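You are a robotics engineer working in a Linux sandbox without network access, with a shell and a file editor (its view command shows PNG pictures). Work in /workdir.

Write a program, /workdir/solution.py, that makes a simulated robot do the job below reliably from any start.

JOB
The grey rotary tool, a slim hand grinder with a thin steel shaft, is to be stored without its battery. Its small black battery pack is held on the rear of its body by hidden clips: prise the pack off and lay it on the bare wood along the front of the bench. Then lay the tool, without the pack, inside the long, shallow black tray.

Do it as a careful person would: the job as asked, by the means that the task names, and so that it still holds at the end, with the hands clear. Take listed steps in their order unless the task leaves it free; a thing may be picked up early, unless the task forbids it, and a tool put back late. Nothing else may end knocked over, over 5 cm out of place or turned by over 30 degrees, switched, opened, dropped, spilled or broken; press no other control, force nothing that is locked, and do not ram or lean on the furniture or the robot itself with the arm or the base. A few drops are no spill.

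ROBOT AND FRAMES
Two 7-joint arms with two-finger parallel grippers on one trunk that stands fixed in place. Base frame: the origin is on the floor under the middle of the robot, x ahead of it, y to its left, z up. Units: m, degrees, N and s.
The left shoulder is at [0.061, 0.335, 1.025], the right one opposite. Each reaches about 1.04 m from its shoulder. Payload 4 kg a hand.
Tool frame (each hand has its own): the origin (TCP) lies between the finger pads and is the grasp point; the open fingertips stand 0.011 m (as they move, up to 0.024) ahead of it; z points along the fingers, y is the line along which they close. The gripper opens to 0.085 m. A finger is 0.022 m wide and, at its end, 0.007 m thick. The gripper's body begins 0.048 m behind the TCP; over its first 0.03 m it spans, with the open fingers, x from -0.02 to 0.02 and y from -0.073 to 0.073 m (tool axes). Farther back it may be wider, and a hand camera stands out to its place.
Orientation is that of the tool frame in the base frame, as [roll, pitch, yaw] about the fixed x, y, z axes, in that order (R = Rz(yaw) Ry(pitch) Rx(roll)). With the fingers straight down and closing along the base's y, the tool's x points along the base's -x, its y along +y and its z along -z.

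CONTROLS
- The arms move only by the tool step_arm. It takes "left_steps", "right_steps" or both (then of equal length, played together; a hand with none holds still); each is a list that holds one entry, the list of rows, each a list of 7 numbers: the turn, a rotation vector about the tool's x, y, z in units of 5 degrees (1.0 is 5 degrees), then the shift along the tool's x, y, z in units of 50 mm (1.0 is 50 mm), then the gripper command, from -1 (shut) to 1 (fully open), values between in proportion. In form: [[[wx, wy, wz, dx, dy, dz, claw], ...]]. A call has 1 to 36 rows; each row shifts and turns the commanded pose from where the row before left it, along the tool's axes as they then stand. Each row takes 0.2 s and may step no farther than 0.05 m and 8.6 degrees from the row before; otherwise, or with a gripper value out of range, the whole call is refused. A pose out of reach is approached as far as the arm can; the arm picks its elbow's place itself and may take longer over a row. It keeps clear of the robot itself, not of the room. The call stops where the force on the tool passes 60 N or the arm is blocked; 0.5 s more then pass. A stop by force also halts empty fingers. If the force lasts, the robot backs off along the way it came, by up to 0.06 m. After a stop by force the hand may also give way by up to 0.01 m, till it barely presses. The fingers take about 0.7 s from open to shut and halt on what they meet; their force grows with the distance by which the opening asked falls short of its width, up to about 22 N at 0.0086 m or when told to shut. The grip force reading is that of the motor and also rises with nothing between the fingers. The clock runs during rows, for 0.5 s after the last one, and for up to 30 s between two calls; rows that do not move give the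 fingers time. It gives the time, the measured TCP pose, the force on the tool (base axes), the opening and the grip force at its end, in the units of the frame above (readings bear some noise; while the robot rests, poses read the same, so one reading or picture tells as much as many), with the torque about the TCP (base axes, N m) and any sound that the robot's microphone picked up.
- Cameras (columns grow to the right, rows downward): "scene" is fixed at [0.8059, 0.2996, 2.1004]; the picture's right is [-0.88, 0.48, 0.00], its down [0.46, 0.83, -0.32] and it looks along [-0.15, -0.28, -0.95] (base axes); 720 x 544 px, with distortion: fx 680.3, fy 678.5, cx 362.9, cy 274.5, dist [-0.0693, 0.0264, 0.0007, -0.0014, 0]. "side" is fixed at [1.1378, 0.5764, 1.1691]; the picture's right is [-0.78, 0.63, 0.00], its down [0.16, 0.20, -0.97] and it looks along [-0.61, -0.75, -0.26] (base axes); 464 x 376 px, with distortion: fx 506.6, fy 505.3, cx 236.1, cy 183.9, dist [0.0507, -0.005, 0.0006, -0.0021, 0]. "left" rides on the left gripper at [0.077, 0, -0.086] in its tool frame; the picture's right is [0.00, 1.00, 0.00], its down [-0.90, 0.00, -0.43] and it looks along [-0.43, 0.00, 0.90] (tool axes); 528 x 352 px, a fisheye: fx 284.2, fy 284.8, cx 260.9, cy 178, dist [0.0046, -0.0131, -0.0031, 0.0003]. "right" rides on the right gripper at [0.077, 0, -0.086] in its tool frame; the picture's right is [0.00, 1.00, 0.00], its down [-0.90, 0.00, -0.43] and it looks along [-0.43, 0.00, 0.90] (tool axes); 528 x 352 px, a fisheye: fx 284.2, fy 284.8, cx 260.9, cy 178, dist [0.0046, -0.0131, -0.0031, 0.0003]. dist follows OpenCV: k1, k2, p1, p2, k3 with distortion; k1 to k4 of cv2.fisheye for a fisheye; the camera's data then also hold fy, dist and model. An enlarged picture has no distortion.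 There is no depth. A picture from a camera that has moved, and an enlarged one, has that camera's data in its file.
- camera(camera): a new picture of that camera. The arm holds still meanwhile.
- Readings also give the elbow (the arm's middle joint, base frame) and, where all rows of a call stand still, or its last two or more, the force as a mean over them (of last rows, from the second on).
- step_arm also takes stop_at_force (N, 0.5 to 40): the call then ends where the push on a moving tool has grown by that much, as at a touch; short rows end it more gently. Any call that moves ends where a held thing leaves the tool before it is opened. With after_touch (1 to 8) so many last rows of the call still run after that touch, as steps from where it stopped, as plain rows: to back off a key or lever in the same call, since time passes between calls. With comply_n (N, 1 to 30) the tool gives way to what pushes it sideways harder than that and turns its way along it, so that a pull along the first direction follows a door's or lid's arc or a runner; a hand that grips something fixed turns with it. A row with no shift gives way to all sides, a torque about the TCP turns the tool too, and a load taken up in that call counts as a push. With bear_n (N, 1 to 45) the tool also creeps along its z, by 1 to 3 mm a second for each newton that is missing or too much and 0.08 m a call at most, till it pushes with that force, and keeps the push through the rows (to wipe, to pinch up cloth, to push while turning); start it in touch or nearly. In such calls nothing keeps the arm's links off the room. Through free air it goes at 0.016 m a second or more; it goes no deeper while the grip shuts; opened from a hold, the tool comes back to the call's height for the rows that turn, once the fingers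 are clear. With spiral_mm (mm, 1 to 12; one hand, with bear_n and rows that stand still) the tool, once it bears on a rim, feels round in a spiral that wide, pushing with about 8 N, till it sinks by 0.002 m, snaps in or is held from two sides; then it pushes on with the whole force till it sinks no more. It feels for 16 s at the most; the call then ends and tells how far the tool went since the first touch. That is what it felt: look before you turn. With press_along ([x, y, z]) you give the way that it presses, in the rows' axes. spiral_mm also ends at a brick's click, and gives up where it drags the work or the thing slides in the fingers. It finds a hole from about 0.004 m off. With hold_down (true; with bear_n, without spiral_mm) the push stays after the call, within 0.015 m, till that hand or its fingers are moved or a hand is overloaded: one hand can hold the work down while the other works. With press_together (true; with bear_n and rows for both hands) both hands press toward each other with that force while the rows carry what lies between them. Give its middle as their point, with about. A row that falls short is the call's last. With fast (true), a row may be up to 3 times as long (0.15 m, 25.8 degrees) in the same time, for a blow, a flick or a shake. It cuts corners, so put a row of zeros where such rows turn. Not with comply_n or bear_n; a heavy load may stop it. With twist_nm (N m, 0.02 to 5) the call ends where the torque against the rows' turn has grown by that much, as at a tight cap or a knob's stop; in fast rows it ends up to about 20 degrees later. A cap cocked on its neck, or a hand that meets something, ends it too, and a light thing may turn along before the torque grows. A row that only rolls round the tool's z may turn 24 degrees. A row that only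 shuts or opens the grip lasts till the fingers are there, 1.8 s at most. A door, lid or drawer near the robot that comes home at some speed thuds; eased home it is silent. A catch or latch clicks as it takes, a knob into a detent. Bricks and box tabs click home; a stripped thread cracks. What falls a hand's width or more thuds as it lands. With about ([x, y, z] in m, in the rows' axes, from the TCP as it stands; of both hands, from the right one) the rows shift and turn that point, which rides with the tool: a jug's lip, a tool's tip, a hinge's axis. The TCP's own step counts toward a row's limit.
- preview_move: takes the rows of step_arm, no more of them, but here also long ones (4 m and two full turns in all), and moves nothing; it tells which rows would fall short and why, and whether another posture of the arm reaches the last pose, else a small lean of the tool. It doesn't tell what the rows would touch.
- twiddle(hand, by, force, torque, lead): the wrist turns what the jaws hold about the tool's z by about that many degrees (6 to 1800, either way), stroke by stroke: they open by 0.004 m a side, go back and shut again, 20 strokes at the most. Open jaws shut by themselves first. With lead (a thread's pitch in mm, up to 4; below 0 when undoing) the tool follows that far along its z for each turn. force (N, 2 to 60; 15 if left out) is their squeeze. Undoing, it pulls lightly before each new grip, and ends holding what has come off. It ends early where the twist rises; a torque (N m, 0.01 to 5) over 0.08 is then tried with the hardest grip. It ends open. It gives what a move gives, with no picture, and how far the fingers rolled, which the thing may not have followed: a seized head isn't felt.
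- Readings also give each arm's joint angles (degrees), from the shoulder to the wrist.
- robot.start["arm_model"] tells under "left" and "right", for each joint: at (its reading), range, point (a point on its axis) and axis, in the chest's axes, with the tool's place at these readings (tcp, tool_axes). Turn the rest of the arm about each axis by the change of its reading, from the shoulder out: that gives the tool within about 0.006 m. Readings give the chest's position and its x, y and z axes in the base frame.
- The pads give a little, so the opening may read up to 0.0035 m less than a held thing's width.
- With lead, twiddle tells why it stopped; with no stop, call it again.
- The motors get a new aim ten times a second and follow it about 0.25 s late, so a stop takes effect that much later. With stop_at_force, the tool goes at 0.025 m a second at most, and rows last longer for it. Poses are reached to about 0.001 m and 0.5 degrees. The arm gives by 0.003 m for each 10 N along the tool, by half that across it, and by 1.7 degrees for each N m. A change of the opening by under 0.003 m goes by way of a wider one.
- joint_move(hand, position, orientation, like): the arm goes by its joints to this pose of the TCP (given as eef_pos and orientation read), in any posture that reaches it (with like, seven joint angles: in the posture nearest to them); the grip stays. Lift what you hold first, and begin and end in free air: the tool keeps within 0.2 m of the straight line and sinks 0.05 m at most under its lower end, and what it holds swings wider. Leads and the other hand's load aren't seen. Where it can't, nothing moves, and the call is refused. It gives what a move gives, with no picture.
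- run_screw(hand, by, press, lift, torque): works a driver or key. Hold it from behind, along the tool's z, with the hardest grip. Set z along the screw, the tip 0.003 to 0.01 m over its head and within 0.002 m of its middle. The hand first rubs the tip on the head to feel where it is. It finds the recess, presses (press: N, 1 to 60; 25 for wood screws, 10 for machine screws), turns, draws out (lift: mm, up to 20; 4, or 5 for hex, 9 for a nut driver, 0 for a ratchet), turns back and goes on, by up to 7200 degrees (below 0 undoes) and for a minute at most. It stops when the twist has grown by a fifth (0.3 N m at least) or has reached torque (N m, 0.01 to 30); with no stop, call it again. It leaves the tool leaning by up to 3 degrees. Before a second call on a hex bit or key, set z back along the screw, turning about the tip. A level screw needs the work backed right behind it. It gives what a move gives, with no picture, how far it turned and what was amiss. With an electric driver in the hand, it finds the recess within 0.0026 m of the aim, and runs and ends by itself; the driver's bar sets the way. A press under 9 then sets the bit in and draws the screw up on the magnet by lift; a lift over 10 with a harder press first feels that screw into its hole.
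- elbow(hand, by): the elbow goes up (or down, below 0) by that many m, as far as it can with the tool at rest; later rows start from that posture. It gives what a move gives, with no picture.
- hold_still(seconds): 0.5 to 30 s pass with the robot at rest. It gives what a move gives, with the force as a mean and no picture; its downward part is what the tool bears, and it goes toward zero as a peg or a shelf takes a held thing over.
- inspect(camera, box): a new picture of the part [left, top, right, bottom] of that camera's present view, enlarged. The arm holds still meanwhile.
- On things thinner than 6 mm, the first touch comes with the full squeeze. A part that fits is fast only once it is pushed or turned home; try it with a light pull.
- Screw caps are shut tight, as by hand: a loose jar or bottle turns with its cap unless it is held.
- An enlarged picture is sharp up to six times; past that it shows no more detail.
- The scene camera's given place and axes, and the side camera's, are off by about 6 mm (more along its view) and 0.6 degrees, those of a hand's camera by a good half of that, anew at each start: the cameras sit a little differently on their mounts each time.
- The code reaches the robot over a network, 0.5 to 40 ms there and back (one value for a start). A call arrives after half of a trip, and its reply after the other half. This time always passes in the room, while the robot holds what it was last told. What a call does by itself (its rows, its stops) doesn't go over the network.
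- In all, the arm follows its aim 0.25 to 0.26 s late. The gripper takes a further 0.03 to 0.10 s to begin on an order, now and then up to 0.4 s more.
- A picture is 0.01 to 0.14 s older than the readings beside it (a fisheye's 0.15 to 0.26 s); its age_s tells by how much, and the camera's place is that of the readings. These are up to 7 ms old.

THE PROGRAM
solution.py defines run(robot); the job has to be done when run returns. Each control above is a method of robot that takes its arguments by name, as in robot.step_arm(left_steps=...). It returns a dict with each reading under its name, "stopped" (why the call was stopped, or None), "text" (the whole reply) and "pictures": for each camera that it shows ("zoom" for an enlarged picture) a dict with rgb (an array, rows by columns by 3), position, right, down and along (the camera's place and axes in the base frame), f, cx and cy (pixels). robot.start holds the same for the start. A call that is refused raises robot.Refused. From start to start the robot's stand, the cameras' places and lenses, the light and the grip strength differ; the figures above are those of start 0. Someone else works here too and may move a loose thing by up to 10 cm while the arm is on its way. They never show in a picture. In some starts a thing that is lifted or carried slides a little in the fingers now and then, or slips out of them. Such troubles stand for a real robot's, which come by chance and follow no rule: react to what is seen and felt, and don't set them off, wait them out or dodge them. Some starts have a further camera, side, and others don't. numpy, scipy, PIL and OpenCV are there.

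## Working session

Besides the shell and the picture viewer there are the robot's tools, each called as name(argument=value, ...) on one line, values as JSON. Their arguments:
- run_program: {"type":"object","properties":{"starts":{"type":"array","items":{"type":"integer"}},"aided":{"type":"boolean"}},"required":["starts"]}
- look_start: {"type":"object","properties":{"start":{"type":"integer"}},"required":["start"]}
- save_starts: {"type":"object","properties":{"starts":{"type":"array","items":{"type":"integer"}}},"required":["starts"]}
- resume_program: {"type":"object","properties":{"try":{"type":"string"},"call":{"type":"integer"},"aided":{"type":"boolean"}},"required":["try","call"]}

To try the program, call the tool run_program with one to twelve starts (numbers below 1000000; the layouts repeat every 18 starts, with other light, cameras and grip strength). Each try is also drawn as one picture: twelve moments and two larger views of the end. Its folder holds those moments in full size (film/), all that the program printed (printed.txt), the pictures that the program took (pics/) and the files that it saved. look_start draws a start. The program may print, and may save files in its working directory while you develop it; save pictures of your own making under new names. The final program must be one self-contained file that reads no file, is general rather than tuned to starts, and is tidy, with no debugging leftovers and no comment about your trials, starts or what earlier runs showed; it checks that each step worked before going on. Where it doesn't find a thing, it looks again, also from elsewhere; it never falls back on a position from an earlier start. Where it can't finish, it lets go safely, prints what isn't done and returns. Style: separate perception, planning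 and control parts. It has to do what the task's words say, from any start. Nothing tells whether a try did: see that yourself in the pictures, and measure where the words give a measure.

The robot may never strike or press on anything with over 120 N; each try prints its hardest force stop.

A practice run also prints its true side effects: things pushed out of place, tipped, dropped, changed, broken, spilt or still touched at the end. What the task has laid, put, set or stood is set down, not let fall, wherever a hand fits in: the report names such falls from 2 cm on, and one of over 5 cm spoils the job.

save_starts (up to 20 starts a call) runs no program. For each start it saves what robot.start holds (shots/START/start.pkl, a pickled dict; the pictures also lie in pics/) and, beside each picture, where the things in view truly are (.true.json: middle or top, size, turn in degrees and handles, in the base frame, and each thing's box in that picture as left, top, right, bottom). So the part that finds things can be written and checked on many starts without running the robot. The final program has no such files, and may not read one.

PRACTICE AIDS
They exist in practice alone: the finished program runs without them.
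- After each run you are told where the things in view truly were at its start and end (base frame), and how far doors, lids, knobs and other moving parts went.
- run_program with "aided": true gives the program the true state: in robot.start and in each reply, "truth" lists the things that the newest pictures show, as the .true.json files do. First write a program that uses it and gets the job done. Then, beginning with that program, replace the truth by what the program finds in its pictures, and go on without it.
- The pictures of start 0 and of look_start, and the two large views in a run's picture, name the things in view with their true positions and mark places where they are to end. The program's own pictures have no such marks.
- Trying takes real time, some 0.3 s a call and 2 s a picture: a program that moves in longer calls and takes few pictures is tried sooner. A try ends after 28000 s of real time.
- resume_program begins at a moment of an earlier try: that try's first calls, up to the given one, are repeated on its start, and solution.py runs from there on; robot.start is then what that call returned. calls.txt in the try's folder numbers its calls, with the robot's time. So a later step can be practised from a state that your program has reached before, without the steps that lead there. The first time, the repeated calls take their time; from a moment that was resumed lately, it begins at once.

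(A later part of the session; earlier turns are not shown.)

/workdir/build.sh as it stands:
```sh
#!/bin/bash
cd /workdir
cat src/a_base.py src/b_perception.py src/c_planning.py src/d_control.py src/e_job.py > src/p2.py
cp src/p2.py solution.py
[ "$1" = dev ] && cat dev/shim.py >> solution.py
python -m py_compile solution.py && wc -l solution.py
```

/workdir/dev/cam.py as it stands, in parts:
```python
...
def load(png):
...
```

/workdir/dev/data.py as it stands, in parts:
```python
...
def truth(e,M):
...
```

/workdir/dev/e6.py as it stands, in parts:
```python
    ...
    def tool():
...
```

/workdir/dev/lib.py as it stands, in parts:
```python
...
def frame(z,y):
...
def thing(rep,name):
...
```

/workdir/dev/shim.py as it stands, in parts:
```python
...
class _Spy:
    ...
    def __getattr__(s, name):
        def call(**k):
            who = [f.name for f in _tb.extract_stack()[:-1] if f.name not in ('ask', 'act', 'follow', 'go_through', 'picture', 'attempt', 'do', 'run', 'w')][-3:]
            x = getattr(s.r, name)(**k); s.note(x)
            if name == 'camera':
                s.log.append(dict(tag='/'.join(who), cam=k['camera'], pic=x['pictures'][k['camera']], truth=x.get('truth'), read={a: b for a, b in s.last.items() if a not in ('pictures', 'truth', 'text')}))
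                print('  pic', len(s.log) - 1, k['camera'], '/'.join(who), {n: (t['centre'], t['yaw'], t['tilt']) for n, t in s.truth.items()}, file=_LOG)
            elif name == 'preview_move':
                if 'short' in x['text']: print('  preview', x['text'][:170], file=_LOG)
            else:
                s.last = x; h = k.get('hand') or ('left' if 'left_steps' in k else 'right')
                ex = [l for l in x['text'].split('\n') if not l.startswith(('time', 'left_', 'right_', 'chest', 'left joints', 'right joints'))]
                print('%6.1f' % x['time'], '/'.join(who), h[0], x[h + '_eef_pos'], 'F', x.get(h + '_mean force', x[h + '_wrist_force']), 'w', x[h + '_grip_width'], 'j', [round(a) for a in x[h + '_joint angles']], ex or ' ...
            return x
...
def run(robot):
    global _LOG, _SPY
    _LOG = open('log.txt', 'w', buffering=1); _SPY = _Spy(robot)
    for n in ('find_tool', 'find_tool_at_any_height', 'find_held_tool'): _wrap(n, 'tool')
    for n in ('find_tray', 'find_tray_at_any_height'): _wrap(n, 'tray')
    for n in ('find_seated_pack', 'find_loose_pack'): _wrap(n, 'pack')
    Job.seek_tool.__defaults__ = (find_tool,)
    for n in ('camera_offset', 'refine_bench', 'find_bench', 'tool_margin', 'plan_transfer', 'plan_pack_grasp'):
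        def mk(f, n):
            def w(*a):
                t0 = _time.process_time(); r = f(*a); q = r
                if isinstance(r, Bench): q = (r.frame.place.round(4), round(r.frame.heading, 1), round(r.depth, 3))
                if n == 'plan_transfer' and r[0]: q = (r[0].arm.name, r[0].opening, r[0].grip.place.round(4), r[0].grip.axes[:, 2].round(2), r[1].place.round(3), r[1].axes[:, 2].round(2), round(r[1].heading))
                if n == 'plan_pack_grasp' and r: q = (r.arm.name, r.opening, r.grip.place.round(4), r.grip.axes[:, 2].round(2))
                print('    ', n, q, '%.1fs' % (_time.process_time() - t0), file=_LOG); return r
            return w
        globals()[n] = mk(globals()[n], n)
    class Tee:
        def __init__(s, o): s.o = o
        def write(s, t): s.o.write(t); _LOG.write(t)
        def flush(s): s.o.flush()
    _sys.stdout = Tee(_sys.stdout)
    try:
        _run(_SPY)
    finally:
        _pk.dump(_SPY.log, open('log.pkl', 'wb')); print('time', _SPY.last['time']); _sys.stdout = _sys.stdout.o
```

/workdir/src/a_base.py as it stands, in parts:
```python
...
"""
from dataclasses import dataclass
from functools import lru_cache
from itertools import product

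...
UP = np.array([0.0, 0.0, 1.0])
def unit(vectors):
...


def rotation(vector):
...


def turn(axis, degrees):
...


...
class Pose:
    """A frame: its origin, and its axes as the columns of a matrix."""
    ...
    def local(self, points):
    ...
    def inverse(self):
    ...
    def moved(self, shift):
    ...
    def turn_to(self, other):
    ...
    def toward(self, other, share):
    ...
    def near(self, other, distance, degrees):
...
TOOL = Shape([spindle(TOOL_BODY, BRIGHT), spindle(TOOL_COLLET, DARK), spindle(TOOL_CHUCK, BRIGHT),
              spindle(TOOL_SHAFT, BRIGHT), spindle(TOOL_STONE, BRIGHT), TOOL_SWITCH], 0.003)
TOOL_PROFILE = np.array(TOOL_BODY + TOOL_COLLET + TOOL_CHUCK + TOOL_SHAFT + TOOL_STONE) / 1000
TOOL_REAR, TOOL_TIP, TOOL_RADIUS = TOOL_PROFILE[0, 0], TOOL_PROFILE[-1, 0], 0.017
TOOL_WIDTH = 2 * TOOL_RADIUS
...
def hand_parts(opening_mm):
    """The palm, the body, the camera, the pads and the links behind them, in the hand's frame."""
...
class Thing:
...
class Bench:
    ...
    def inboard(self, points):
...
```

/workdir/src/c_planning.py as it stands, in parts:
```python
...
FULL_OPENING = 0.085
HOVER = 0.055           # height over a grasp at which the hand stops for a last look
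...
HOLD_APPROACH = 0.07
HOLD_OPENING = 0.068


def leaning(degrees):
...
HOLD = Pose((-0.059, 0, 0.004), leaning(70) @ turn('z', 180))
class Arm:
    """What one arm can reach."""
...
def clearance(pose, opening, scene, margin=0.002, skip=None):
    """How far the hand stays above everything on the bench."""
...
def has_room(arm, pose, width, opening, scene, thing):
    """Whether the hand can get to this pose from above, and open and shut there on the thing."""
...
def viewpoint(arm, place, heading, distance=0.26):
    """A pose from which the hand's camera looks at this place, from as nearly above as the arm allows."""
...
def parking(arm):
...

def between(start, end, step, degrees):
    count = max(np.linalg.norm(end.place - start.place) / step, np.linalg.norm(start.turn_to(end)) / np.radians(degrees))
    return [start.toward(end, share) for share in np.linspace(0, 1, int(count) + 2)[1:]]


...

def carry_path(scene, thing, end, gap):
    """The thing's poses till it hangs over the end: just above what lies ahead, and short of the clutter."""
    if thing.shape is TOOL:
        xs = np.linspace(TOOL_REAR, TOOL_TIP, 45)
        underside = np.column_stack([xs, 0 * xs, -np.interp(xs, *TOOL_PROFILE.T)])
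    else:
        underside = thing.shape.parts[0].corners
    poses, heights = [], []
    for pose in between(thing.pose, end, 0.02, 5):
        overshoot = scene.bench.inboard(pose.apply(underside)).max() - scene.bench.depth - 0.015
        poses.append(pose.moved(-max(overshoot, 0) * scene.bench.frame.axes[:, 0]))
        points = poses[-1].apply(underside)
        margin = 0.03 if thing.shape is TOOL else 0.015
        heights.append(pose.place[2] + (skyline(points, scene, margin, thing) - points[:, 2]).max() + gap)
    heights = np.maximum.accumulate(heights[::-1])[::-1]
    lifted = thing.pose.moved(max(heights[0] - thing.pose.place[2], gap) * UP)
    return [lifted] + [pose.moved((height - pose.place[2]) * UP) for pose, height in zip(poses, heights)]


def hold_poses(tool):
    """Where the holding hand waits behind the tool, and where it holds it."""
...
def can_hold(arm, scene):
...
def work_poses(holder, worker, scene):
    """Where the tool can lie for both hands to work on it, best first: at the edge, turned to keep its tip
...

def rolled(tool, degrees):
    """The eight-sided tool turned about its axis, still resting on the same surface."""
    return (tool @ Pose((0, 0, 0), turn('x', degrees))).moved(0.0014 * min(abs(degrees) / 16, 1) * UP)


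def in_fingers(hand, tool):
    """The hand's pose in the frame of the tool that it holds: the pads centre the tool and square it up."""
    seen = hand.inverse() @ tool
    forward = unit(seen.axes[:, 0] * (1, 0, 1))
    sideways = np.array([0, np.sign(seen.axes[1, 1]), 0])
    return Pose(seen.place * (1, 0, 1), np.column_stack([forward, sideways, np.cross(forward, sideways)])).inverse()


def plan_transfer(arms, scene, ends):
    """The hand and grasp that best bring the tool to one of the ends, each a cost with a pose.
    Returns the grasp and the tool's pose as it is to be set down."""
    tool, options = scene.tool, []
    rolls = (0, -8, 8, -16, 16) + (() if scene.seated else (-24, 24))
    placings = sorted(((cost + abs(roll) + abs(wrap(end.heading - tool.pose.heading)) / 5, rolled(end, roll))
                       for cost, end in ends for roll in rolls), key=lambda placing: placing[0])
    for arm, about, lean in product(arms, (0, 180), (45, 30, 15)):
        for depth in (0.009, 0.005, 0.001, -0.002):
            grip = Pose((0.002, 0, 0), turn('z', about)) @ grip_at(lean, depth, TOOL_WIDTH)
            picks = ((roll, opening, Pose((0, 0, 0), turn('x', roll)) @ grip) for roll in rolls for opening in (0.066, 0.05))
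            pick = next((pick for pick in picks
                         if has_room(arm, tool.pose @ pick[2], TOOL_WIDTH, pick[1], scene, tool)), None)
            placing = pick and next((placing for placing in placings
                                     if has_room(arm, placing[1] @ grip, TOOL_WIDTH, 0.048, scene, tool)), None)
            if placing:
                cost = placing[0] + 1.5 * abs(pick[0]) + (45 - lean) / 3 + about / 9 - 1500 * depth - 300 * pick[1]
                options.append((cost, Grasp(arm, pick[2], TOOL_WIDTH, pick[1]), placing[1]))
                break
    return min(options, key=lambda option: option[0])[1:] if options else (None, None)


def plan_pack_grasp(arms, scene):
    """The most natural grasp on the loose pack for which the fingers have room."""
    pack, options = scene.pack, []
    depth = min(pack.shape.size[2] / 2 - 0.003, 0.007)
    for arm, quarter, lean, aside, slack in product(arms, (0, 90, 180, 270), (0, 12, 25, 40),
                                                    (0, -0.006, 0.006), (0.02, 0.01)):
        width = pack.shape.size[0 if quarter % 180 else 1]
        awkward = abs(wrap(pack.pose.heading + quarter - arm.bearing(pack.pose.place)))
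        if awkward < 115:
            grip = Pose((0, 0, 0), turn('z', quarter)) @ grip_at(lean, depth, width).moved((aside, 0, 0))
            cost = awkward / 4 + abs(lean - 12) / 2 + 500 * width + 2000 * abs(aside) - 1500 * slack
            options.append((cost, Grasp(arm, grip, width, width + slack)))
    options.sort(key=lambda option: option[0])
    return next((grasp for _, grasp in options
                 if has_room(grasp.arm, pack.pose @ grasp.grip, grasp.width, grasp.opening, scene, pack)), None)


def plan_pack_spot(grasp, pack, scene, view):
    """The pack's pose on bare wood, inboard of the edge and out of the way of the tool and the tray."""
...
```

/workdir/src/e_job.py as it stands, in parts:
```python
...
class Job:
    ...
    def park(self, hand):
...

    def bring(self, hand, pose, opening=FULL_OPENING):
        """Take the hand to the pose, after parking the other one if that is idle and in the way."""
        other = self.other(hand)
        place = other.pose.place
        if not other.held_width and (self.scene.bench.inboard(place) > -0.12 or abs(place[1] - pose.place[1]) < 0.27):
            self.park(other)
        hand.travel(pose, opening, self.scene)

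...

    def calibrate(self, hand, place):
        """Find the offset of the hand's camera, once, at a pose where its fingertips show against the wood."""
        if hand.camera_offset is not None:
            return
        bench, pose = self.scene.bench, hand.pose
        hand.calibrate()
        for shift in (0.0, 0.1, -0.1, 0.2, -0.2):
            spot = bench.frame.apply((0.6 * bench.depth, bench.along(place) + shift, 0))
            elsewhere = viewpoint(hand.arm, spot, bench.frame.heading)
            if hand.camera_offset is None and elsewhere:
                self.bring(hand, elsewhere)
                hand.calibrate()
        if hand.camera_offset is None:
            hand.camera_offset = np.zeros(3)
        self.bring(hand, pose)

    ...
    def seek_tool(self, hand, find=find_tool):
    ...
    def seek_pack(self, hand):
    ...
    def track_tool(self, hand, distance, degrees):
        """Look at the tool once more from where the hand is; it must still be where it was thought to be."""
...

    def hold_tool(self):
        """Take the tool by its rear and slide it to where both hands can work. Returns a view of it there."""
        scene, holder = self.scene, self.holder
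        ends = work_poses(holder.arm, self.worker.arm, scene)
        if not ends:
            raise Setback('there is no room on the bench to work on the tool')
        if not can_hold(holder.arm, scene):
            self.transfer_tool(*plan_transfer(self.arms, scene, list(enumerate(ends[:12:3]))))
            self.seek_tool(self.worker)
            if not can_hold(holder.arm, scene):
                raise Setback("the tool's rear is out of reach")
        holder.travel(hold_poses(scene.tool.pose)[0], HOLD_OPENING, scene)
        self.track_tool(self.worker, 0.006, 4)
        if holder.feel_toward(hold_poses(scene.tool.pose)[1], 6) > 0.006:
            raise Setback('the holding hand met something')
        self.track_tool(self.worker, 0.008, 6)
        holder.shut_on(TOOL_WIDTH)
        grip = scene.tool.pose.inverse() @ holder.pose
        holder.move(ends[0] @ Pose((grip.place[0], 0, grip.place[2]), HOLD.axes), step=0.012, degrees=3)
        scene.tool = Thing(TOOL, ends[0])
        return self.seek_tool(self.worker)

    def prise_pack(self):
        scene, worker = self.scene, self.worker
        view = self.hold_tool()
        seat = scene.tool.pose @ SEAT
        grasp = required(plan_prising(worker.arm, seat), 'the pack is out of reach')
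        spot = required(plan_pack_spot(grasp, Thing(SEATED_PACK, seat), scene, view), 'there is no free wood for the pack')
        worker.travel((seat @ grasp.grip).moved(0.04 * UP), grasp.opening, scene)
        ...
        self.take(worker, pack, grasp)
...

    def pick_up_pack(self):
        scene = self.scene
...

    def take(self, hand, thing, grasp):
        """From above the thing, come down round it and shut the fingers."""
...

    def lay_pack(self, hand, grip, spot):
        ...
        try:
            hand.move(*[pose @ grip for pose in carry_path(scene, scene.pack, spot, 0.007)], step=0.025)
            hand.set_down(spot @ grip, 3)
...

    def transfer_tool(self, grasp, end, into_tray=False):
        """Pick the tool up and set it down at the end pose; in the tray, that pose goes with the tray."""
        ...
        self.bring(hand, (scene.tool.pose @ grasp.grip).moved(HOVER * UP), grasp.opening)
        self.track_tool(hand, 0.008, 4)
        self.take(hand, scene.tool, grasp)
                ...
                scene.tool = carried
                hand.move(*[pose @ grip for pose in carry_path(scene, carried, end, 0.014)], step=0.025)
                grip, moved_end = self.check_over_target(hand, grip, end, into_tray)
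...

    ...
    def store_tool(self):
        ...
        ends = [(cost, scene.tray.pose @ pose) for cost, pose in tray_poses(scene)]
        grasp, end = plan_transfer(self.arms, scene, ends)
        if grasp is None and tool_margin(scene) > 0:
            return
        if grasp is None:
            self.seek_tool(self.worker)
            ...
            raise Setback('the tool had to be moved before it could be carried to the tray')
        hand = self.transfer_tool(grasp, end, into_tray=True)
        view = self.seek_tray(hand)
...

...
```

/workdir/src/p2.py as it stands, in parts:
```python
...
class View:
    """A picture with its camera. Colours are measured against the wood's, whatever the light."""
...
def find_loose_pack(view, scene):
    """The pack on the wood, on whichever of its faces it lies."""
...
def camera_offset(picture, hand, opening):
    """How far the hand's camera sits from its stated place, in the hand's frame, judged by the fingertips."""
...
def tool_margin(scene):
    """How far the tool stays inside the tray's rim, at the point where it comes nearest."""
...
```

```bash
cd /workdir; cat > src/d_control.py <<'EOF'
# ------------------------------------------------------------------------------------------- control

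class Setback(Exception):
    """A step didn't go as planned."""


class OutOfReach(Setback):
    """The arm has no way of making a planned move."""


def required(value, complaint):
    if value is None:
        raise Setback(complaint)
    return value


class Body:
    """The robot's controls, its latest readings, and its two hands."""

    def __init__(self, robot):
        self.robot, self.readings = robot, robot.start
        self.hands = {name: Hand(self, Arm(name, robot.start)) for name in ('left', 'right')}

    def ask(self, control, **arguments):
        try:
            return getattr(self.robot, control)(**arguments)
        except self.robot.Refused as refusal:
            raise Setback(f'{control} was refused: {refusal}') from refusal

    def act(self, control, **arguments):
        """Make a move, and check afterwards that each hand still holds what it held."""
        self.readings = self.ask(control, **arguments)
        for hand in self.hands.values():
            if hand.held_width and hand.opening < hand.held_width - 0.004:
                hand.held_width = None
                raise Setback(f'what the {hand.arm.name} hand held has slipped out')
        return self.readings

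    def picture(self, camera):
        return self.ask('camera', camera=camera)['pictures'][camera]

    def view(self, camera, offset=np.zeros(3)):
        """A new picture, without the parts that the hands cover."""
        hands = [(hand_parts(round(1000 * hand.opening)), hand.pose) for hand in self.hands.values()]
        return View(self.picture(camera), offset, hands)


class Hand:
    """One hand's moves, each of them checked."""

    STILL = np.zeros(6)

    def __init__(self, body, arm):
        self.body, self.arm = body, arm
        self.asked_opening = FULL_OPENING
        self.held_width = None
        self.camera_offset = None

    def reading(self, name):
        return self.body.readings[f'{self.arm.name}_{name}']

    @property
    def pose(self):
        axes = Rotation.from_euler('xyz', self.reading('orientation'), degrees=True).as_matrix()
        return Pose(self.reading('eef_pos'), axes)

    @property
    def opening(self):
        return self.reading('grip_width')

    def view(self):
        offset = np.zeros(3) if self.camera_offset is None else self.pose.axes @ self.camera_offset
        return self.body.view(self.arm.name, offset)

    def calibrate(self):
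        self.camera_offset = camera_offset(self.body.picture(self.arm.name), self.pose, self.opening)

    def steps(self, rows):
        """The argument of step_arm for rows of a turn in radians and a shift in metres."""
        claw = float(np.clip(2 * self.asked_opening / FULL_OPENING - 1, -1, 1))
        rows = [[*(np.degrees(row[:3]) / 5).tolist(), *(np.asarray(row[3:]) / 0.05).tolist(), claw] for row in rows]
        return {f'{self.arm.name}_steps': [rows]}

    def rows_through(self, path):
        return [np.r_[before.turn_to(after), before.local(after.place)]
                for before, after in zip([self.pose] + path, path)]

    def can_follow(self, path):
        rows = self.rows_through(path[::-(len(path) // 36 + 1)][::-1])
        return 'fall short' not in self.body.ask('preview_move', **self.steps(rows))['text']

    def follow(self, path, **options):
        """Go through closely spaced poses. Returns why the robot stopped short, or None."""
        for first in range(0, len(path), 32):
            part = between(self.pose, path[first], 0.045, 8.3) + path[first + 1:first + 32]
            stopped = self.body.act('step_arm', **self.steps(self.rows_through(part) + [self.STILL]), **options)['stopped']
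            if stopped or not self.pose.near(part[-1], 0.008, 3):
                return stopped or 'out of reach'
        return None

    def go_through(self, path):
        """Follow the path to its end, going on after a warning of a slip if the fingers still hold their load."""
        stopped = self.follow(path)
        if stopped and 'left the tool' in stopped:
            self.body.act('hold_still', seconds=1.0)
            gaps = [np.linalg.norm(row * (1, 1, 1, 10, 10, 10)) for pose in path for row in self.rows_through([pose])]
            stopped = self.follow(path[int(np.argmin(gaps)):])
        if stopped:
            raise Setback(f'the {self.arm.name} hand did not get there: {stopped}')

    def move(self, *ends, step=0.03, degrees=6):
        """Go in straight lines through the ends."""
        self.go_through(through((self.pose,) + ends, step, degrees))

    def feel_toward(self, end, force):
        """Go slowly, stopping at a touch. Returns how far short of the end the hand is."""
        self.follow(between(self.pose, end, 0.02, 4), stop_at_force=force)
        return np.linalg.norm(self.pose.place - end.place)

    def untwist(self):
        """Rise and draw back as far as the arm's posture allows, then park the arm in its neutral posture."""
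        home = parking(self.arm)
        raised = self.pose.moved(np.clip(home.place[2] - self.pose.place[2], 0, 0.12) * UP)
        for pose in (raised, Pose(home.place, raised.axes).toward(raised, 0.4)):
            self.follow(between(self.pose, pose, 0.04, 8))
        self.body.act('joint_move', hand=self.arm.name, position=home.place.tolist(), like=NEUTRAL_POSTURE,
                      orientation=Rotation.from_matrix(home.axes).as_euler('xyz', degrees=True).tolist())

    def travel(self, end, opening, scene, onward=()):
        """Take the empty hand through free air, arriving in a posture from which it can follow the onward poses."""
        self.asked_opening = opening
        if self.pose.near(end, 0.002, 1) and abs(self.opening - opening) < 0.004 and not onward:
            return
        for afresh in (False, True):
            if afresh:
                self.untwist()
            elif is_twisted(self.reading('joint angles')):
                continue
            for path in routes(self.arm, self.pose, end, self.reading('joint angles')[6], scene):
                if self.can_follow(path + through((end, *onward), 0.04, 8)):
                    return self.go_through(path)
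        raise OutOfReach(f'the {self.arm.name} hand has no way to where it is needed')

    def set_opening(self, opening):
        self.asked_opening, self.held_width = opening, None
        self.body.act('step_arm', **self.steps([self.STILL] * 3))

    def shut_on(self, width):
        self.set_opening(0.0)
        found = self.opening
        if abs(found - width) > 0.005:
            self.set_opening(max(found, width) + 0.015)
            raise Setback(f'the {self.arm.name} hand shut to {found:.3f} m, not on {width:.3f} m')
        self.held_width = found

    def force_after(self, rows, **options):
        readings = self.body.act('step_arm', **self.steps(rows + [self.STILL] * 2), **options)
        return np.array(readings.get(f'{self.arm.name}_mean force', self.reading('wrist_force')))

    def prise(self):
        """Lever what the fingers hold about its front lower edge and lift it, a little at a time, till it is free."""
        start, resting_force = self.pose, self.force_after([])
        lever = np.array([0, np.radians(0.5), 0, 0, 0, -0.00125])
        for _ in range(14):
            pull = np.linalg.norm(self.force_after([lever], about=[0.016, 0, 0.025]) - resting_force)
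            if 'pop' in self.body.readings['text'] or (self.pose.place[2] > start.place[2] + 0.008 and pull < 2):
                return
            if pull > 25:
                break
        self.move(start)
        raise Setback('the pack did not come off')

    def set_down(self, expected, force):
        """Lower what is held till it touches, which has to be at about the expected height."""
        short = self.feel_toward(expected.moved(-0.010 * UP), force)
        if short > 0.022:
            raise Setback('what was being set down met something too early')
        if short < 0.002:
            raise Setback('what was being set down met nothing')

    def release(self):
        """Open, and back away: backward if the hand lies nearly level, else upward."""
        if self.held_width:
            self.set_opening(self.held_width + 0.015)
        pose = self.pose
        fingers = pose.axes[:, 2]
        if fingers[2] > -0.45:
            way = [pose.moved(-HOLD_APPROACH * fingers)]
        else:
            way = [pose.moved(0.03 * UP), pose.moved(HOVER * UP - 0.03 * fingers * (1, 1, 0))]
        self.follow(through([pose] + way, 0.02, 5))


EOF
python - <<'EOF'
p='/workdir/src/c_planning.py'; s=open(p).read()
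s=s.replace('''HOLD_OPENING = 0.068
''','''HOLD_OPENING = 0.068
NEUTRAL_POSTURE = [0, 10, 0, 90, 0, 65, 0]
''')
a=s.index('def between'); b=s.index('def carry_path')
s=s[:a]+'''def is_twisted(joints):
    """Whether the wrist is bent backward, or the upper arm or the forearm is rolled far round."""
    return joints[5] < 0 or max(abs(joints[2]), abs(joints[4])) > 110


def between(start, end, step, degrees):
    angle = np.degrees(np.linalg.norm(start.turn_to(end)))
    count = int(max(np.linalg.norm(end.place - start.place) / step, angle / degrees)) + 1
    return [start.toward(end, share) for share in np.linspace(0, 1, count + 1)[1:]]


def through(poses, step, degrees):
    return [pose for start, end in zip(poses, poses[1:]) for pose in between(start, end, step, degrees)]


def routes(arm, start, end, wrist_roll, scene):
    """Paths through free air, best first: the hand rolls the way that its last joint has room for."""
    axis = np.cross(start.axes[:, 2], end.axes[:, 2])
    swing = unit(axis) * np.arctan2(np.linalg.norm(axis), start.axes[:, 2] @ end.axes[:, 2])
    twist = Pose((0, 0, 0), (rotation(swing) @ start.axes).T @ end.axes).heading
    twists = [angle for angle in (twist, twist - 360 * np.sign(twist)) if abs(angle) < 270]
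    twists.sort(key=lambda angle: abs(wrist_roll + arm.roll_sign * angle) + abs(angle) / 3)
    for twist, lift in product(twists, (None, 0.0, 0.05, 0.12)):
        first, last = start, end
        if lift is not None:
            level = max(start.place[2], end.place[2]) + lift
            first, last = (pose.moved((level - pose.place[2]) * UP) for pose in (start, end))
        shift = last.place - first.place
        count = int(max(np.linalg.norm(shift) / 0.04, np.hypot(np.degrees(np.linalg.norm(swing)), twist) / 8)) + 1
        across = [Pose(first.place + share * shift, rotation(share * swing) @ start.axes @ turn('z', share * twist))
                  for share in np.linspace(0, 1, count + 1)[1:]]
        if scene is not None:
            room = [clearance(pose, FULL_OPENING, scene, 0.01) for pose in [start] + across + [end]]
            if min(room) < min(0.015, room[0], room[-1]) - 0.001:
                continue
        yield across if lift is None else between(start, first, 0.04, 8) + across + between(last, end, 0.04, 8)


'''+s[b:]
a=s.index('def rolled'); b=s.index('def in_fingers')
s=s[:a]+'''def rolled(tool, degrees):
    """The eight-sided tool tipped over one of the two edges of the flat on which it rests."""
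    edge = Pose((0, -0.007 * np.sign(degrees), -TOOL_RADIUS))
    return tool @ edge @ Pose((0, 0, 0), turn('x', degrees)) @ edge.inverse()


'''+s[b:]
s=s.replace('''def plan_transfer(arms, scene, ends):
    """The hand and grasp that best bring the tool to one of the ends, each a cost with a pose.
    Returns the grasp and the tool's pose as it is to be set down."""''','''def plan_transfers(arms, scene, ends):
    """Ways of bringing the tool to one of the ends, each a cost with a pose.
    Returns pairs of a grasp and the tool's pose as it is to be set down, best first."""''')
s=s.replace('''    return min(options, key=lambda option: option[0])[1:] if options else (None, None)''','''    return [option[1:] for option in sorted(options, key=lambda option: option[0])]''')
s=s.replace('''def plan_pack_grasp(arms, scene):
    """The most natural grasp on the loose pack for which the fingers have room."""''','''def plan_pack_grasps(arms, scene):
    """Grasps on the loose pack for which the fingers have room, the most natural first."""''')
s=s.replace('''    return next((grasp for _, grasp in options
                 if has_room(grasp.arm, pack.pose @ grasp.grip, grasp.width, grasp.opening, scene, pack)), None)''','''    return [grasp for _, grasp in options
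            if has_room(grasp.arm, pack.pose @ grasp.grip, grasp.width, grasp.opening, scene, pack)]''')
open(p,'w').write(s)

p='/workdir/src/e_job.py'; s=open(p).read()
a=s.index('    def bring(self'); b=s.index('    def calibrate(self')
s=s[:a]+'''    def bring(self, hand, pose, opening=FULL_OPENING, onward=()):
        """Take the hand to the pose, after parking the other one if that is idle and in the way."""
        other = self.other(hand)
        place = other.pose.place
        if not other.held_width and (self.scene.bench.inboard(place) > -0.12 or abs(place[1] - pose.place[1]) < 0.27):
            self.park(other)
        hand.travel(pose, opening, self.scene, onward)

    def overhead(self):
        return self.body.view('scene')

    def look_at(self, hand, place, heading):
        """A close view of the place, with this hand's camera if the arm reaches, else with the other's."""
        for hand in (hand, self.other(hand)):
            pose = None if hand.held_width else viewpoint(hand.arm, place, heading)
            if pose:
                with suppress(OutOfReach):
                    self.bring(hand, pose)
                    self.calibrate(hand, place)
                    return hand.view()
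        return None

'''+s[b:]
a=s.index('    def hold_tool(self'); b=s.index('    def prise_pack(self')
s=s[:a]+'''    def reach_behind_tool(self, end):
        """Bring the holding hand behind the tool, if it can then hold the tool and slide it to the end pose."""
        if can_hold(self.holder.arm, self.scene):
            wait, hold = hold_poses(self.scene.tool.pose)
            with suppress(OutOfReach):
                self.holder.travel(wait, HOLD_OPENING, self.scene, [hold, end @ HOLD])
                return True
        return False

    def hold_tool(self):
        """Take the tool by its rear and slide it to where both hands can work. Returns a view of it there."""
        scene, holder = self.scene, self.holder
        ends = work_poses(holder.arm, self.worker.arm, scene)
        if not ends:
            raise Setback('there is no room on the bench to work on the tool')
        if not self.reach_behind_tool(ends[0]):
            self.transfer_tool(plan_transfers(self.arms, scene, list(enumerate(ends[:12:3]))))
            self.seek_tool(self.worker)
            if not self.reach_behind_tool(ends[0]):
                raise Setback("the tool's rear is out of reach")
        self.track_tool(self.worker, 0.006, 4)
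        if holder.feel_toward(hold_poses(scene.tool.pose)[1], 6) > 0.006:
            raise Setback('the holding hand met something')
        self.track_tool(self.worker, 0.008, 6)
        holder.shut_on(TOOL_WIDTH)
        grip = scene.tool.pose.inverse() @ holder.pose
        holder.move(ends[0] @ Pose((grip.place[0], 0, grip.place[2]), HOLD.axes), step=0.012, degrees=3)
        scene.tool = Thing(TOOL, ends[0])
        return self.seek_tool(self.worker)

'''+s[b:]
a=s.index('    def pick_up_pack(self'); b=s.index('    def take(self')
s=s[:a]+'''    def hover(self, thing, plans):
        """Bring a hand over the thing, for the first of the plans that its arm can go through with.
        A plan is a grasp and the thing's pose at the end. Returns the hand and that plan."""
        for grasp, end in islice(((grasp, end) for grasp, end in plans if end), 6):
            hand = self.body.hands[grasp.arm.name]
            if hand.camera_offset is None:
                self.look_at(hand, thing.middle, self.scene.bench.frame.heading)
            onward = [pose @ grasp.grip for pose in [thing.pose, *carry_path(self.scene, thing, end)[::3], end]]
            with suppress(OutOfReach):
                self.bring(hand, onward[0].moved(HOVER * UP), grasp.opening, onward)
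                return hand, grasp, end
        raise OutOfReach('neither hand can carry the thing to its place')

    def pick_up_pack(self):
        scene = self.scene
        view = self.seek_pack(self.worker)
        grasps, expected = plan_pack_grasps(self.arms, scene), scene.pack
        if not grasps:
            self.seek_tool(self.worker)
            self.hold_tool()
            raise Setback('the pack lay too close to the tool to be picked up')
        hand, grasp, spot = self.hover(expected, ((one, plan_pack_spot(one, expected, scene, view)) for one in grasps))
        seen = required(find_loose_pack(hand.view(), scene), 'the pack is no longer in view')
        self.pack_last_at = seen.middle
        if np.linalg.norm((seen.middle - expected.middle)[:2]) > 0.008:
            raise Setback('the pack has moved')
        if seen.shape is expected.shape:
            scene.pack = Thing(seen.shape, Pose(seen.pose.place, expected.pose.axes))
        self.take(hand, scene.pack, grasp)
        self.lay_pack(hand, scene.pack.pose.inverse() @ hand.pose, spot)

'''+s[b:]
s=s.replace('carry_path(scene, scene.pack, spot, 0.007)','carry_path(scene, scene.pack, spot)').replace('carry_path(scene, carried, end, 0.014)','carry_path(scene, carried, end)')
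a=s.index('    def transfer_tool(self'); b=s.index('        self.track_tool(hand, 0.008, 4)')
s=s[:a]+'''    def transfer_tool(self, plans, into_tray=False):
        """Pick the tool up and set it down at a plan's end pose; in the tray, that pose goes with the tray."""
        scene = self.scene
        hand, grasp, end = self.hover(scene.tool, plans)
'''+s[b:]
s=s.replace('''        grasp, end = plan_transfer(self.arms, scene, ends)
        if grasp is None and tool_margin(scene) > 0:
            return
        if grasp is None:''','''        plans = plan_transfers(self.arms, scene, ends)
        if not plans and tool_margin(scene) > 0:
            return
        if not plans:''').replace('self.transfer_tool(grasp, end, into_tray=True)','self.transfer_tool(plans, into_tray=True)')
open(p,'w').write(s)

p='/workdir/src/c_planning.py'; s=open(p).read()
s=s.replace('def carry_path(scene, thing, end, gap):','def carry_path(scene, thing, end):')
s=s.replace('''        underside = np.column_stack([xs, 0 * xs, -np.interp(xs, *TOOL_PROFILE.T)])
    else:
        underside = thing.shape.parts[0].corners
''','''        underside, margin, gap = np.column_stack([xs, 0 * xs, -np.interp(xs, *TOOL_PROFILE.T)]), 0.03, 0.014
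    else:
        underside, margin, gap = thing.shape.parts[0].corners, 0.015, 0.007
''').replace('''        margin = 0.03 if thing.shape is TOOL else 0.015
''','')
open(p,'w').write(s)
p='/workdir/src/a_base.py'; s=open(p).read()
s=s.replace('from dataclasses','from contextlib import suppress\nfrom dataclasses').replace('import product','import islice, product')
open(p,'w').write(s)
p='/workdir/dev/shim.py'; s=open(p).read()
s=s.replace("'plan_transfer', 'plan_pack_grasp'","'plan_transfers', 'plan_pack_grasps'")
s=s.replace("if n == 'plan_transfer' and r[0]: q = (r[0].arm.name, r[0].opening, r[0].grip.place.round(4), r[0].grip.axes[:, 2].round(2), r[1].place.round(3), r[1].axes[:, 2].round(2), round(r[1].heading))",
"if n == 'plan_transfers': q = len(r), [(g.arm.name, g.opening, g.grip.place.round(4).tolist(), g.grip.axes[:, 2].round(2).tolist(), e.place.round(3).tolist(), e.axes[:, 2].round(2).tolist(), round(e.heading)) for g, e in r[:2]]")
s=s.replace("if n == 'plan_pack_grasp' and r: q = (r.arm.name, r.opening, r.grip.place.round(4), r.grip.axes[:, 2].round(2))","if n == 'plan_pack_grasps': q = len(r), [(g.arm.name, g.opening, g.grip.place.round(4).tolist(), g.grip.axes[:, 2].round(2).tolist()) for g in r[:2]]")
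s=s.replace("{n: (t['centre'], t['yaw'], t['tilt']) for n, t in s.truth.items()}","' '.join('%s %s %d/%d' % (n, t['centre'], t['yaw'], t['tilt']) for n, t in s.truth.items())")
open(p,'w').write(s)
EOF
./build.sh dev
```

```text
1502 solution.py
```

run_program(starts=[0,1,2,4], aided=true)

```text
start 0: the program ran to its end; ended at 160 s after 106 calls; force stops 0; side effects: none; picture: runs/012_start0/film.png
truly, at the start (base frame, m): rotary tool middle [0.736, -0.2, 0.877], turned 180.0 degrees; bench front strip top [0.805, 0.4, 0.86], turned -90.0 degrees; black tool tray top [0.8, 0.1, 0.863], turned -90.0 degrees; rotary tool battery pack middle [0.692, -0.2, 0.901], turned 180.0 degrees; black tool tray middle [0.8, 0.1, 0.869], turned -90.0 degrees; rotary tool switch middle [0.763, -0.2, 0.897], slid to 0.0 (shut 0.0, open 0.012)
truly, at the end (base frame, m): rotary tool middle [0.801, 0.145, 0.881], turned 90.0 degrees; bench front strip top [0.805, 0.4, 0.86], turned -90.0 degrees; black tool tray top [0.8, 0.1, 0.863], turned -90.0 degrees
truly, parts that move: rotary tool switch slides from 0 (shut) to 12 (open) mm: 0 at the start, 0 to 0 on the way, 0 at the end; rotary tool spindle turns from 0 (shut) to 360 (open) degrees: 0 at the start, 0 to 0 on the way, 0 at the end; top tool chest drawer slides from 0 (shut) to 375 (open) mm: 0 at the start, 0 to 0 on the way, 0 at the end; soldering station switch turns from -20 (shut) to 20 (open) degrees: -20 at the start, -20 to -20 on the way, -20 at the end; heat dial turns from 0 (shut) to 180 (open) degrees: 0 at the start, 0 to 0 on the way, 0 at the end; spare pot's shaft turns from 0 (shut) to 300 (open) degrees: 0 at the start, 0 to 0 on the way, 0 at the end;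 second tool chest drawer slides from 0 (shut) to 375 (open) mm: 0 at the start, 0 to 0 on the way, 0 at the end; third tool chest drawer slides from 0 (shut) to 375 (open) mm: 0 at the start, 0 to 0 on the way, 0 at the end
Setback: what the left hand held has slipped out.
Setback: the fingers met something on the way down.
Done: the pack lies on the wood and the tool in the tray.
time 160.3

start 1: the program ran to its end; ended at 113 s after 67 calls; force stops 0; side effects: none; picture: runs/012_start1/film.png
truly, at the start (base frame, m): rotary tool middle [0.736, -0.15, 0.877], turned 180.0 degrees; bench front strip top [0.805, 0.45, 0.86], turned -90.0 degrees; black tool tray top [0.8, 0.15, 0.863], turned -90.0 degrees; rotary tool battery pack middle [0.692, -0.15, 0.901], turned 180.0 degrees; rotary tool switch middle [0.763, -0.15, 0.897], slid to 0.0 (shut 0.0, open 0.012); black tool tray middle [0.8, 0.15, 0.869], turned -90.0 degrees
truly, at the end (base frame, m): rotary tool middle [0.801, 0.196, 0.881], turned 90.0 degrees; bench front strip top [0.805, 0.45, 0.86], turned -90.0 degrees; black tool tray top [0.8, 0.15, 0.863], turned -90.0 degrees
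truly, parts that move: rotary tool switch slides from 0 (shut) to 12 (open) mm: 0 at the start, 0 to 0 on the way, 0 at the end; rotary tool spindle turns from 0 (shut) to 360 (open) degrees: 0 at the start, 0 to 0 on the way, -0 at the end; top tool chest drawer slides from 0 (shut) to 375 (open) mm: 0 at the start, 0 to 0 on the way, 0 at the end; spare pot's shaft turns from 0 (shut) to 300 (open) degrees: 0 at the start, 0 to 0 on the way, 0 at the end; soldering station switch turns from -20 (shut) to 20 (open) degrees: -20 at the start, -20 to -20 on the way, -20 at the end; heat dial turns from 0 (shut) to 180 (open) degrees: 0 at the start, 0 to 0 on the way, 0 at the end; second tool chest drawer slides from 0 (shut) to 375 (open) mm: 0 at the start, 0 to 0 on the way, 0 at the end; third tool chest drawer slides from 0 (shut) to 375 (open) mm: 0 at the start, 0 to 0 on the way, 0 at the end
Done: the pack lies on the wood and the tool in the tray.
time 112.7

start 2: the program ran to its end; ended at 657 s after 474 calls; force stops 0; side effects: none; picture: runs/012_start2/film.png
truly, at the start (base frame, m): rotary tool middle [0.686, -0.15, 0.877], turned 180.0 degrees; bench front strip top [0.755, 0.45, 0.86], turned -90.0 degrees; black tool tray top [0.75, 0.15, 0.863], turned -90.0 degrees; rotary tool battery pack middle [0.642, -0.15, 0.901], turned 180.0 degrees; rotary tool switch middle [0.713, -0.15, 0.897], slid to 0.0 (shut 0.0, open 0.012); rotary tool spindle middle [0.815, -0.15, 0.877], turned to 0.0 degrees (shut 0.0, open 360.0)
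truly, at the end (base frame, m): rotary tool middle [0.75, 0.193, 0.881], turned 89.0 degrees; bench front strip top [0.755, 0.45, 0.86], turned -90.0 degrees; black tool tray top [0.75, 0.15, 0.863], turned -90.0 degrees; rotary tool battery pack middle [0.726, -0.367, 0.867], turned 155.0 degrees
truly, parts that move: rotary tool switch slides from 0 (shut) to 12 (open) mm: 0 at the start, 0 to 0 on the way, 0 at the end; rotary tool spindle turns from 0 (shut) to 360 (open) degrees: 0 at the start, 0 to 0 on the way, -0 at the end; top tool chest drawer slides from 0 (shut) to 375 (open) mm: 0 at the start, 0 to 0 on the way, 0 at the end; spare pot's shaft turns from 0 (shut) to 300 (open) degrees: 0 at the start, 0 to 0 on the way, 0 at the end; soldering station switch turns from -20 (shut) to 20 (open) degrees: -20 at the start, -20 to -20 on the way, -20 at the end; heat dial turns from 0 (shut) to 180 (open) degrees: 0 at the start, 0 to 0 on the way, 0 at the end; vice jaw slides from 0 (shut) to 80 (open) mm: -0 at the start, -0 to -0 on the way, -0 at the end; glue pot switch turns from -20 (shut) to 20 (open) degrees: -20 at the start, -20 to -20 on the way, -20 at the end
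Setback: the pack is nowhere to be seen.
Setback: the pack is nowhere to be seen.
Setback: the pack is nowhere to be seen.
Setback: the pack is nowhere to be seen.
Setback: the pack is nowhere to be seen.
Setback: the pack is nowhere to be seen.
Setback: the pack is nowhere to be seen.
Setback: the pack is nowhere to be seen.
Setback: the pack is nowhere to be seen.
Setback: the pack is nowhere to be seen.
Setback: the pack is nowhere to be seen.
Not done: laying the pack on the bare wood.
time 656.8

start 4: the program ran to its end; ended at 132 s after 76 calls; force stops 0; side effects: none; picture: runs/012_start4/film.png
truly, at the start (base frame, m): rotary tool middle [0.736, -0.15, 0.877], turned 180.0 degrees; bench front strip top [0.805, 0.45, 0.86], turned -90.0 degrees; black tool tray top [0.8, 0.15, 0.863], turned -90.0 degrees
truly, at the end (base frame, m): rotary tool middle [0.801, 0.196, 0.881], turned 90.0 degrees; bench front strip top [0.805, 0.45, 0.86], turned -90.0 degrees; black tool tray top [0.8, 0.15, 0.863], turned -90.0 degrees
truly, parts that move: rotary tool switch slides from 0 (shut) to 12 (open) mm: 0 at the start, 0 to 0 on the way, 0 at the end; rotary tool spindle turns from 0 (shut) to 360 (open) degrees: 0 at the start, 0 to 0 on the way, -0 at the end; top tool chest drawer slides from 0 (shut) to 375 (open) mm: 0 at the start, 0 to 0 on the way, 0 at the end; spare pot's shaft turns from 0 (shut) to 300 (open) degrees: 0 at the start, 0 to 0 on the way, 0 at the end; soldering station switch turns from -20 (shut) to 20 (open) degrees: -20 at the start, -20 to -20 on the way, -20 at the end; heat dial turns from 0 (shut) to 180 (open) degrees: 0 at the start, 0 to 0 on the way, 0 at the end; second tool chest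 drawer slides from 0 (shut) to 375 (open) mm: 0 at the start, 0 to 0 on the way, 0 at the end; third tool chest drawer slides from 0 (shut) to 375 (open) mm: 0 at the start, 0 to 0 on the way, 0 at the end
Done: the pack lies on the wood and the tool in the tray.
time 131.8
```

```bash
cd /workdir; sed -n 8,70p runs/012_start2/log.txt | cut -c1-200; grep -c . runs/012_start2/log.txt; grep "find_loose_pack" runs/012_start2/log.txt | cut -c1-110 | sort | uniq -c | sort -rn | head -20
```

```text
     camera_offset [-0.00261722  0.00231227 -0.0040792 ] 0.1s
  pic 2 right look_at/view/view tool [0.686, -0.15, 0.877] 180/0 pack [0.642, -0.15, 0.901] 180/0 tray [0.75, 0.15, 0.869] -90/0
     find_tool_at_any_height [ 0.6816 -0.1491  0.8769] h -0.2 rise 0.0 rate 0.70 ERR [-0.4  0.9 -0.1] -0.2 1.0s
     refine_bench (array([0.6233, 0.    , 0.8599]), np.float64(0.4), np.float64(0.262)) 0.0s
  19.1 look_at/bring/travel r [0.6986, -0.149, 1.0269] F [0.2, -0.7, -0.1] w 0.0853 j [18, 33, -4, 70, 13, 54, -26] 
  pic 3 right look_at/view/view tool [0.686, -0.15, 0.877] 180/0 pack [0.642, -0.15, 0.901] 180/0 tray [0.75, 0.15, 0.869] -90/0
     find_tool [ 0.682  -0.1495  0.8769] h -0.2 rise 0.0 rate 0.72 ERR [-0.   0.5 -0.1] -0.2 1.3s
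     find_seated_pack None 0.0s
  23.5 places_to_search/park/travel r [0.3851, -0.3968, 1.124] F [-0.3, -0.2, -0.3] w 0.0853 j [-9, -8, 6, 102, -3, 72, 15] 
  pic 4 scene places_to_search/overhead/view tool [0.686, -0.15, 0.877] 180/0 pack [0.642, -0.15, 0.901] 180/0 tray [0.75, 0.15, 0.869] -90/0
     find_loose_pack [ 0.7617 -0.1308  0.8759] h 174.6 rise 0.0 rate 0.79 ERR [119.7  19.2 -25.1] -5.4 size [20. 14. 32.] 1.3s
  28.2 look_at/bring/travel r [0.7318, -0.13, 1.0248] F [-0.2, 0.0, 0.1] w 0.0853 j [19, 39, -3, 60, 13, 58, -25] 
  pic 5 right look_at/view/view tool [0.686, -0.15, 0.877] 180/0 pack [0.642, -0.15, 0.901] 180/0 tray [0.75, 0.15, 0.869] -90/0
     find_loose_pack None 1.3s
  32.5 look_at/bring/travel r [0.7264, -0.4993, 1.0089] F [0.1, -0.1, 0.3] w 0.0853 j [-25, 38, -14, 66, 2, 52, 16] 
  pic 6 right look_at/view/view tool [0.686, -0.15, 0.877] 180/0 pack [0.642, -0.15, 0.901] 180/0 tray [0.75, 0.15, 0.869] -90/0
     find_loose_pack None 1.1s
  35.8 look_at/bring/travel r [0.7266, -0.2506, 1.0077] F [1.4, 0.3, 0.1] w 0.0853 j [5, 34, -6, 71, 10, 49, -14] 
  pic 7 right look_at/view/view tool [0.686, -0.15, 0.877] 180/0 pack [0.642, -0.15, 0.901] 180/0 tray [0.75, 0.15, 0.869] -90/0
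     find_loose_pack None 1.2s
  39.3 look_at/bring/travel r [0.7188, 0.0012, 1.0067] F [-0.4, -0.7, 0.2] w 0.0853 j [32, 47, 0, 48, 15, 64, -36] 
  pic 8 right look_at/view/view tool [0.686, -0.15, 0.877] 180/0 pack [0.642, -0.15, 0.901] 180/0 tray [0.75, 0.15, 0.869] -90/0
     find_loose_pack None 1.1s
  42.4 look_at/bring/travel r [0.709, 0.215, 1.004] F [-0.4, 0.2, -0.4] w 0.0853 j [37, 58, -13, 32, 14, 56, -5] 
  pic 9 right look_at/view/view tool [0.686, -0.15, 0.877] 180/0 pack [0.642, -0.15, 0.901] 180/0 tray [0.75, 0.15, 0.869] -90/0
     find_loose_pack None 1.3s
  45.7 look_at/bring/travel r [0.6739, 0.4066, 0.9539] F [0.1, 0.0, -0.3] w 0.0853 j [48, 66, -4, 45, 20, 3, -16] 
  pic 10 right look_at/view/view tool [0.686, -0.15, 0.877] 180/0 pack [0.642, -0.15, 0.901] 180/0 tray [0.75, 0.15, 0.869] -90/0
     find_loose_pack None 1.2s
Setback: the pack is nowhere to be seen.
  50.8 look_at/bring/travel r [0.6962, -0.1502, 1.0225] F [-0.3, 0.3, -0.5] w 0.0853 j [20, 33, 1, 71, 9, 52, -24] 
  pic 11 right look_at/view/view tool [0.686, -0.15, 0.877] 180/0 pack [0.642, -0.15, 0.901] 180/0 tray [0.75, 0.15, 0.869] -90/0
     find_tool [ 0.6819 -0.1488  0.8769] h -0.1 rise 0.0 rate 0.71 ERR [-0.1  1.2 -0.1] -0.1 1.2s
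     find_seated_pack None 0.0s
  55.0 places_to_search/park/travel r [0.3888, -0.3963, 1.1271] F [0.0, -0.2, 0.4] w 0.0853 j [-4, -8, 10, 101, -2, 73, 14] 
  pic 12 scene places_to_search/overhead/view tool [0.686, -0.15, 0.877] 180/0 pack [0.642, -0.15, 0.901] 180/0 tray [0.75, 0.15, 0.869] -90/0
     find_loose_pack [ 0.7615 -0.1309  0.8759] h 176.7 rise 0.0 rate 0.79 ERR [119.5  19.1 -25.1] -3.3 size [20. 14. 32.] 1.5s
  59.7 look_at/bring/travel r [0.73, -0.131, 1.0216] F [0.3, -0.2, -0.5] w 0.0853 j [21, 39, 1, 60, 10, 57, -24] 
  pic 13 right look_at/view/view tool [0.686, -0.15, 0.877] 180/0 pack [0.642, -0.15, 0.901] 180/0 tray [0.75, 0.15, 0.869] -90/0
     find_loose_pack None 1.3s
  64.0 look_at/bring/travel r [0.7239, -0.499, 1.0076] F [0.3, -0.3, -0.4] w 0.0853 j [-22, 37, -8, 67, -3, 52, 18] 
  pic 14 right look_at/view/view tool [0.686, -0.15, 0.877] 180/0 pack [0.642, -0.15, 0.901] 180/0 tray [0.75, 0.15, 0.869] -90/0
     find_loose_pack None 1.4s
  67.7 look_at/bring/travel r [0.7214, -0.2476, 1.0116] F [0.2, 0.6, -0.1] w 0.0853 j [8, 34, -1, 72, 6, 49, -11] 
  pic 15 right look_at/view/view tool [0.686, -0.15, 0.877] 180/0 pack [0.642, -0.15, 0.901] 180/0 tray [0.75, 0.15, 0.869] -90/0
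     find_loose_pack None 1.4s
  71.3 look_at/bring/travel r [0.7228, 0.001, 1.0089] F [0.2, -0.6, 0.3] w 0.0853 j [33, 48, 4, 46, 11, 65, -33] 
  pic 16 right look_at/view/view tool [0.686, -0.15, 0.877] 180/0 pack [0.642, -0.15, 0.901] 180/0 tray [0.75, 0.15, 0.869] -90/0
     find_loose_pack None 1.2s
  74.6 look_at/bring/travel r [0.7076, 0.2128, 1.001] F [-0.9, -0.3, 0.6] w 0.0853 j [37, 57, -9, 34, 9, 54, -3] 
  pic 17 right look_at/view/view tool [0.686, -0.15, 0.877] 180/0 pack [0.642, -0.15, 0.901] 180/0 tray [0.75, 0.15, 0.869] -90/0
     find_loose_pack None 1.1s
  78.4 look_at/bring/travel r [0.6763, 0.4073, 0.9535] F [0.6, -0.6, -0.3] w 0.0853 j [49, 66, -3, 44, 12, 4, -10] 
  pic 18 right look_at/view/view tool [0.686, -0.15, 0.877] 180/0 pack [0.642, -0.15, 0.901] 180/0 tray [0.75, 0.15, 0.869] -90/0
     find_loose_pack None 1.2s
Setback: the pack is nowhere to be seen.
  84.1 look_at/bring/travel r [0.6989, -0.1495, 1.0255] F [0.3, 0.6, 0.1] w 0.0853 j [23, 33, 6, 70, 5, 52, -21] 
  pic 19 right look_at/view/view tool [0.686, -0.15, 0.877] 180/0 pack [0.642, -0.15, 0.901] 180/0 tray [0.75, 0.15, 0.869] -90/0
     find_tool [ 0.6816 -0.1492  0.8769] h -0.1 rise 0.0 rate 0.69 ERR [-0.4  0.8 -0.1] -0.1 1.3s
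     find_seated_pack None 0.0s
  88.4 places_to_search/park/travel r [0.3861, -0.3941, 1.1253] F [-0.6, 0.7, 0.5] w 0.0853 j [3, -9, 14, 102, -1, 72, 12] 
  pic 20 scene places_to_search/overhead/view tool [0.686, -0.15, 0.877] 180/0 pack [0.642, -0.15, 0.901] 180/0 tray [0.75, 0.15, 0.869] -90/0
     find_loose_pack [ 0.7615 -0.131   0.8759] h 176.4 rise 0.0 rate 0.79 ERR [119.5  19.  -25.1] -3.6 size [20. 14. 32.] 1.4s
511
     18      find_loose_pack None 1.3s
     14      find_loose_pack None 1.2s
     12      find_loose_pack None 1.4s
      8      find_loose_pack None 0.9s
      7      find_loose_pack None 1.1s
      7      find_loose_pack None 1.0s
      3      find_loose_pack None 1.7s
      2      find_loose_pack None 1.8s
      1      find_loose_pack [0.8871 0.0114 0.8699] h -88.8 rise 0.0 rate 0.60 ERR [161.1 378.4   2.9] 26.2 size [32. 
      1      find_loose_pack [0.7167 0.3149 0.8699] h 1.3 rise 0.0 rate 0.55 ERR [ -9.3 681.9   2.9] 26.3 size [32. 14
      1      find_loose_pack [0.7167 0.3149 0.8699] h 1.2 rise 0.0 rate 0.56 ERR [ -9.3 681.9   2.9] 26.2 size [32. 14
      1      find_loose_pack [0.7167 0.3148 0.8699] h 0.0 rise 0.0 rate 0.55 ERR [ -9.3 681.8   2.9] 25.0 size [32. 14
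      1      find_loose_pack [0.7164 0.3148 0.8699] h 1.2 rise 0.0 rate 0.55 ERR [ -9.6 681.8   2.9] 26.2 size [32. 14
      1      find_loose_pack [0.715  0.3147 0.8699] h -178.6 rise 0.0 rate 0.56 ERR [-11.  681.7   2.9] 26.4 size [32.
      1      find_loose_pack [0.715  0.3146 0.8699] h 2.6 rise 0.0 rate 0.57 ERR [-11.  681.6   2.9] 27.6 size [32. 14
      1      find_loose_pack [0.7142 0.3143 0.8699] h 4.3 rise 0.0 rate 0.57 ERR [-11.8 681.3   2.9] 29.3 size [32. 14
      1      find_loose_pack [0.7141 0.3143 0.8699] h 4.6 rise 0.0 rate 0.58 ERR [-11.9 681.3   2.9] 29.6 size [32. 14
      1      find_loose_pack [ 0.8999 -0.4642  0.8669] h -178.6 rise 0.0 rate 0.64 ERR [ 1.739e+02 -9.720e+01 -1.000e-
      1      find_loose_pack [ 0.899  -0.4662  0.8699] h -177.4 rise 0.0 rate 0.59 ERR [173.  -99.2   2.9] 27.6 size [
      1      find_loose_pack [ 0.8989 -0.4639  0.8699] h -176.4 rise 0.0 rate 0.59 ERR [172.9 -96.9   2.9] 28.6 size [
```

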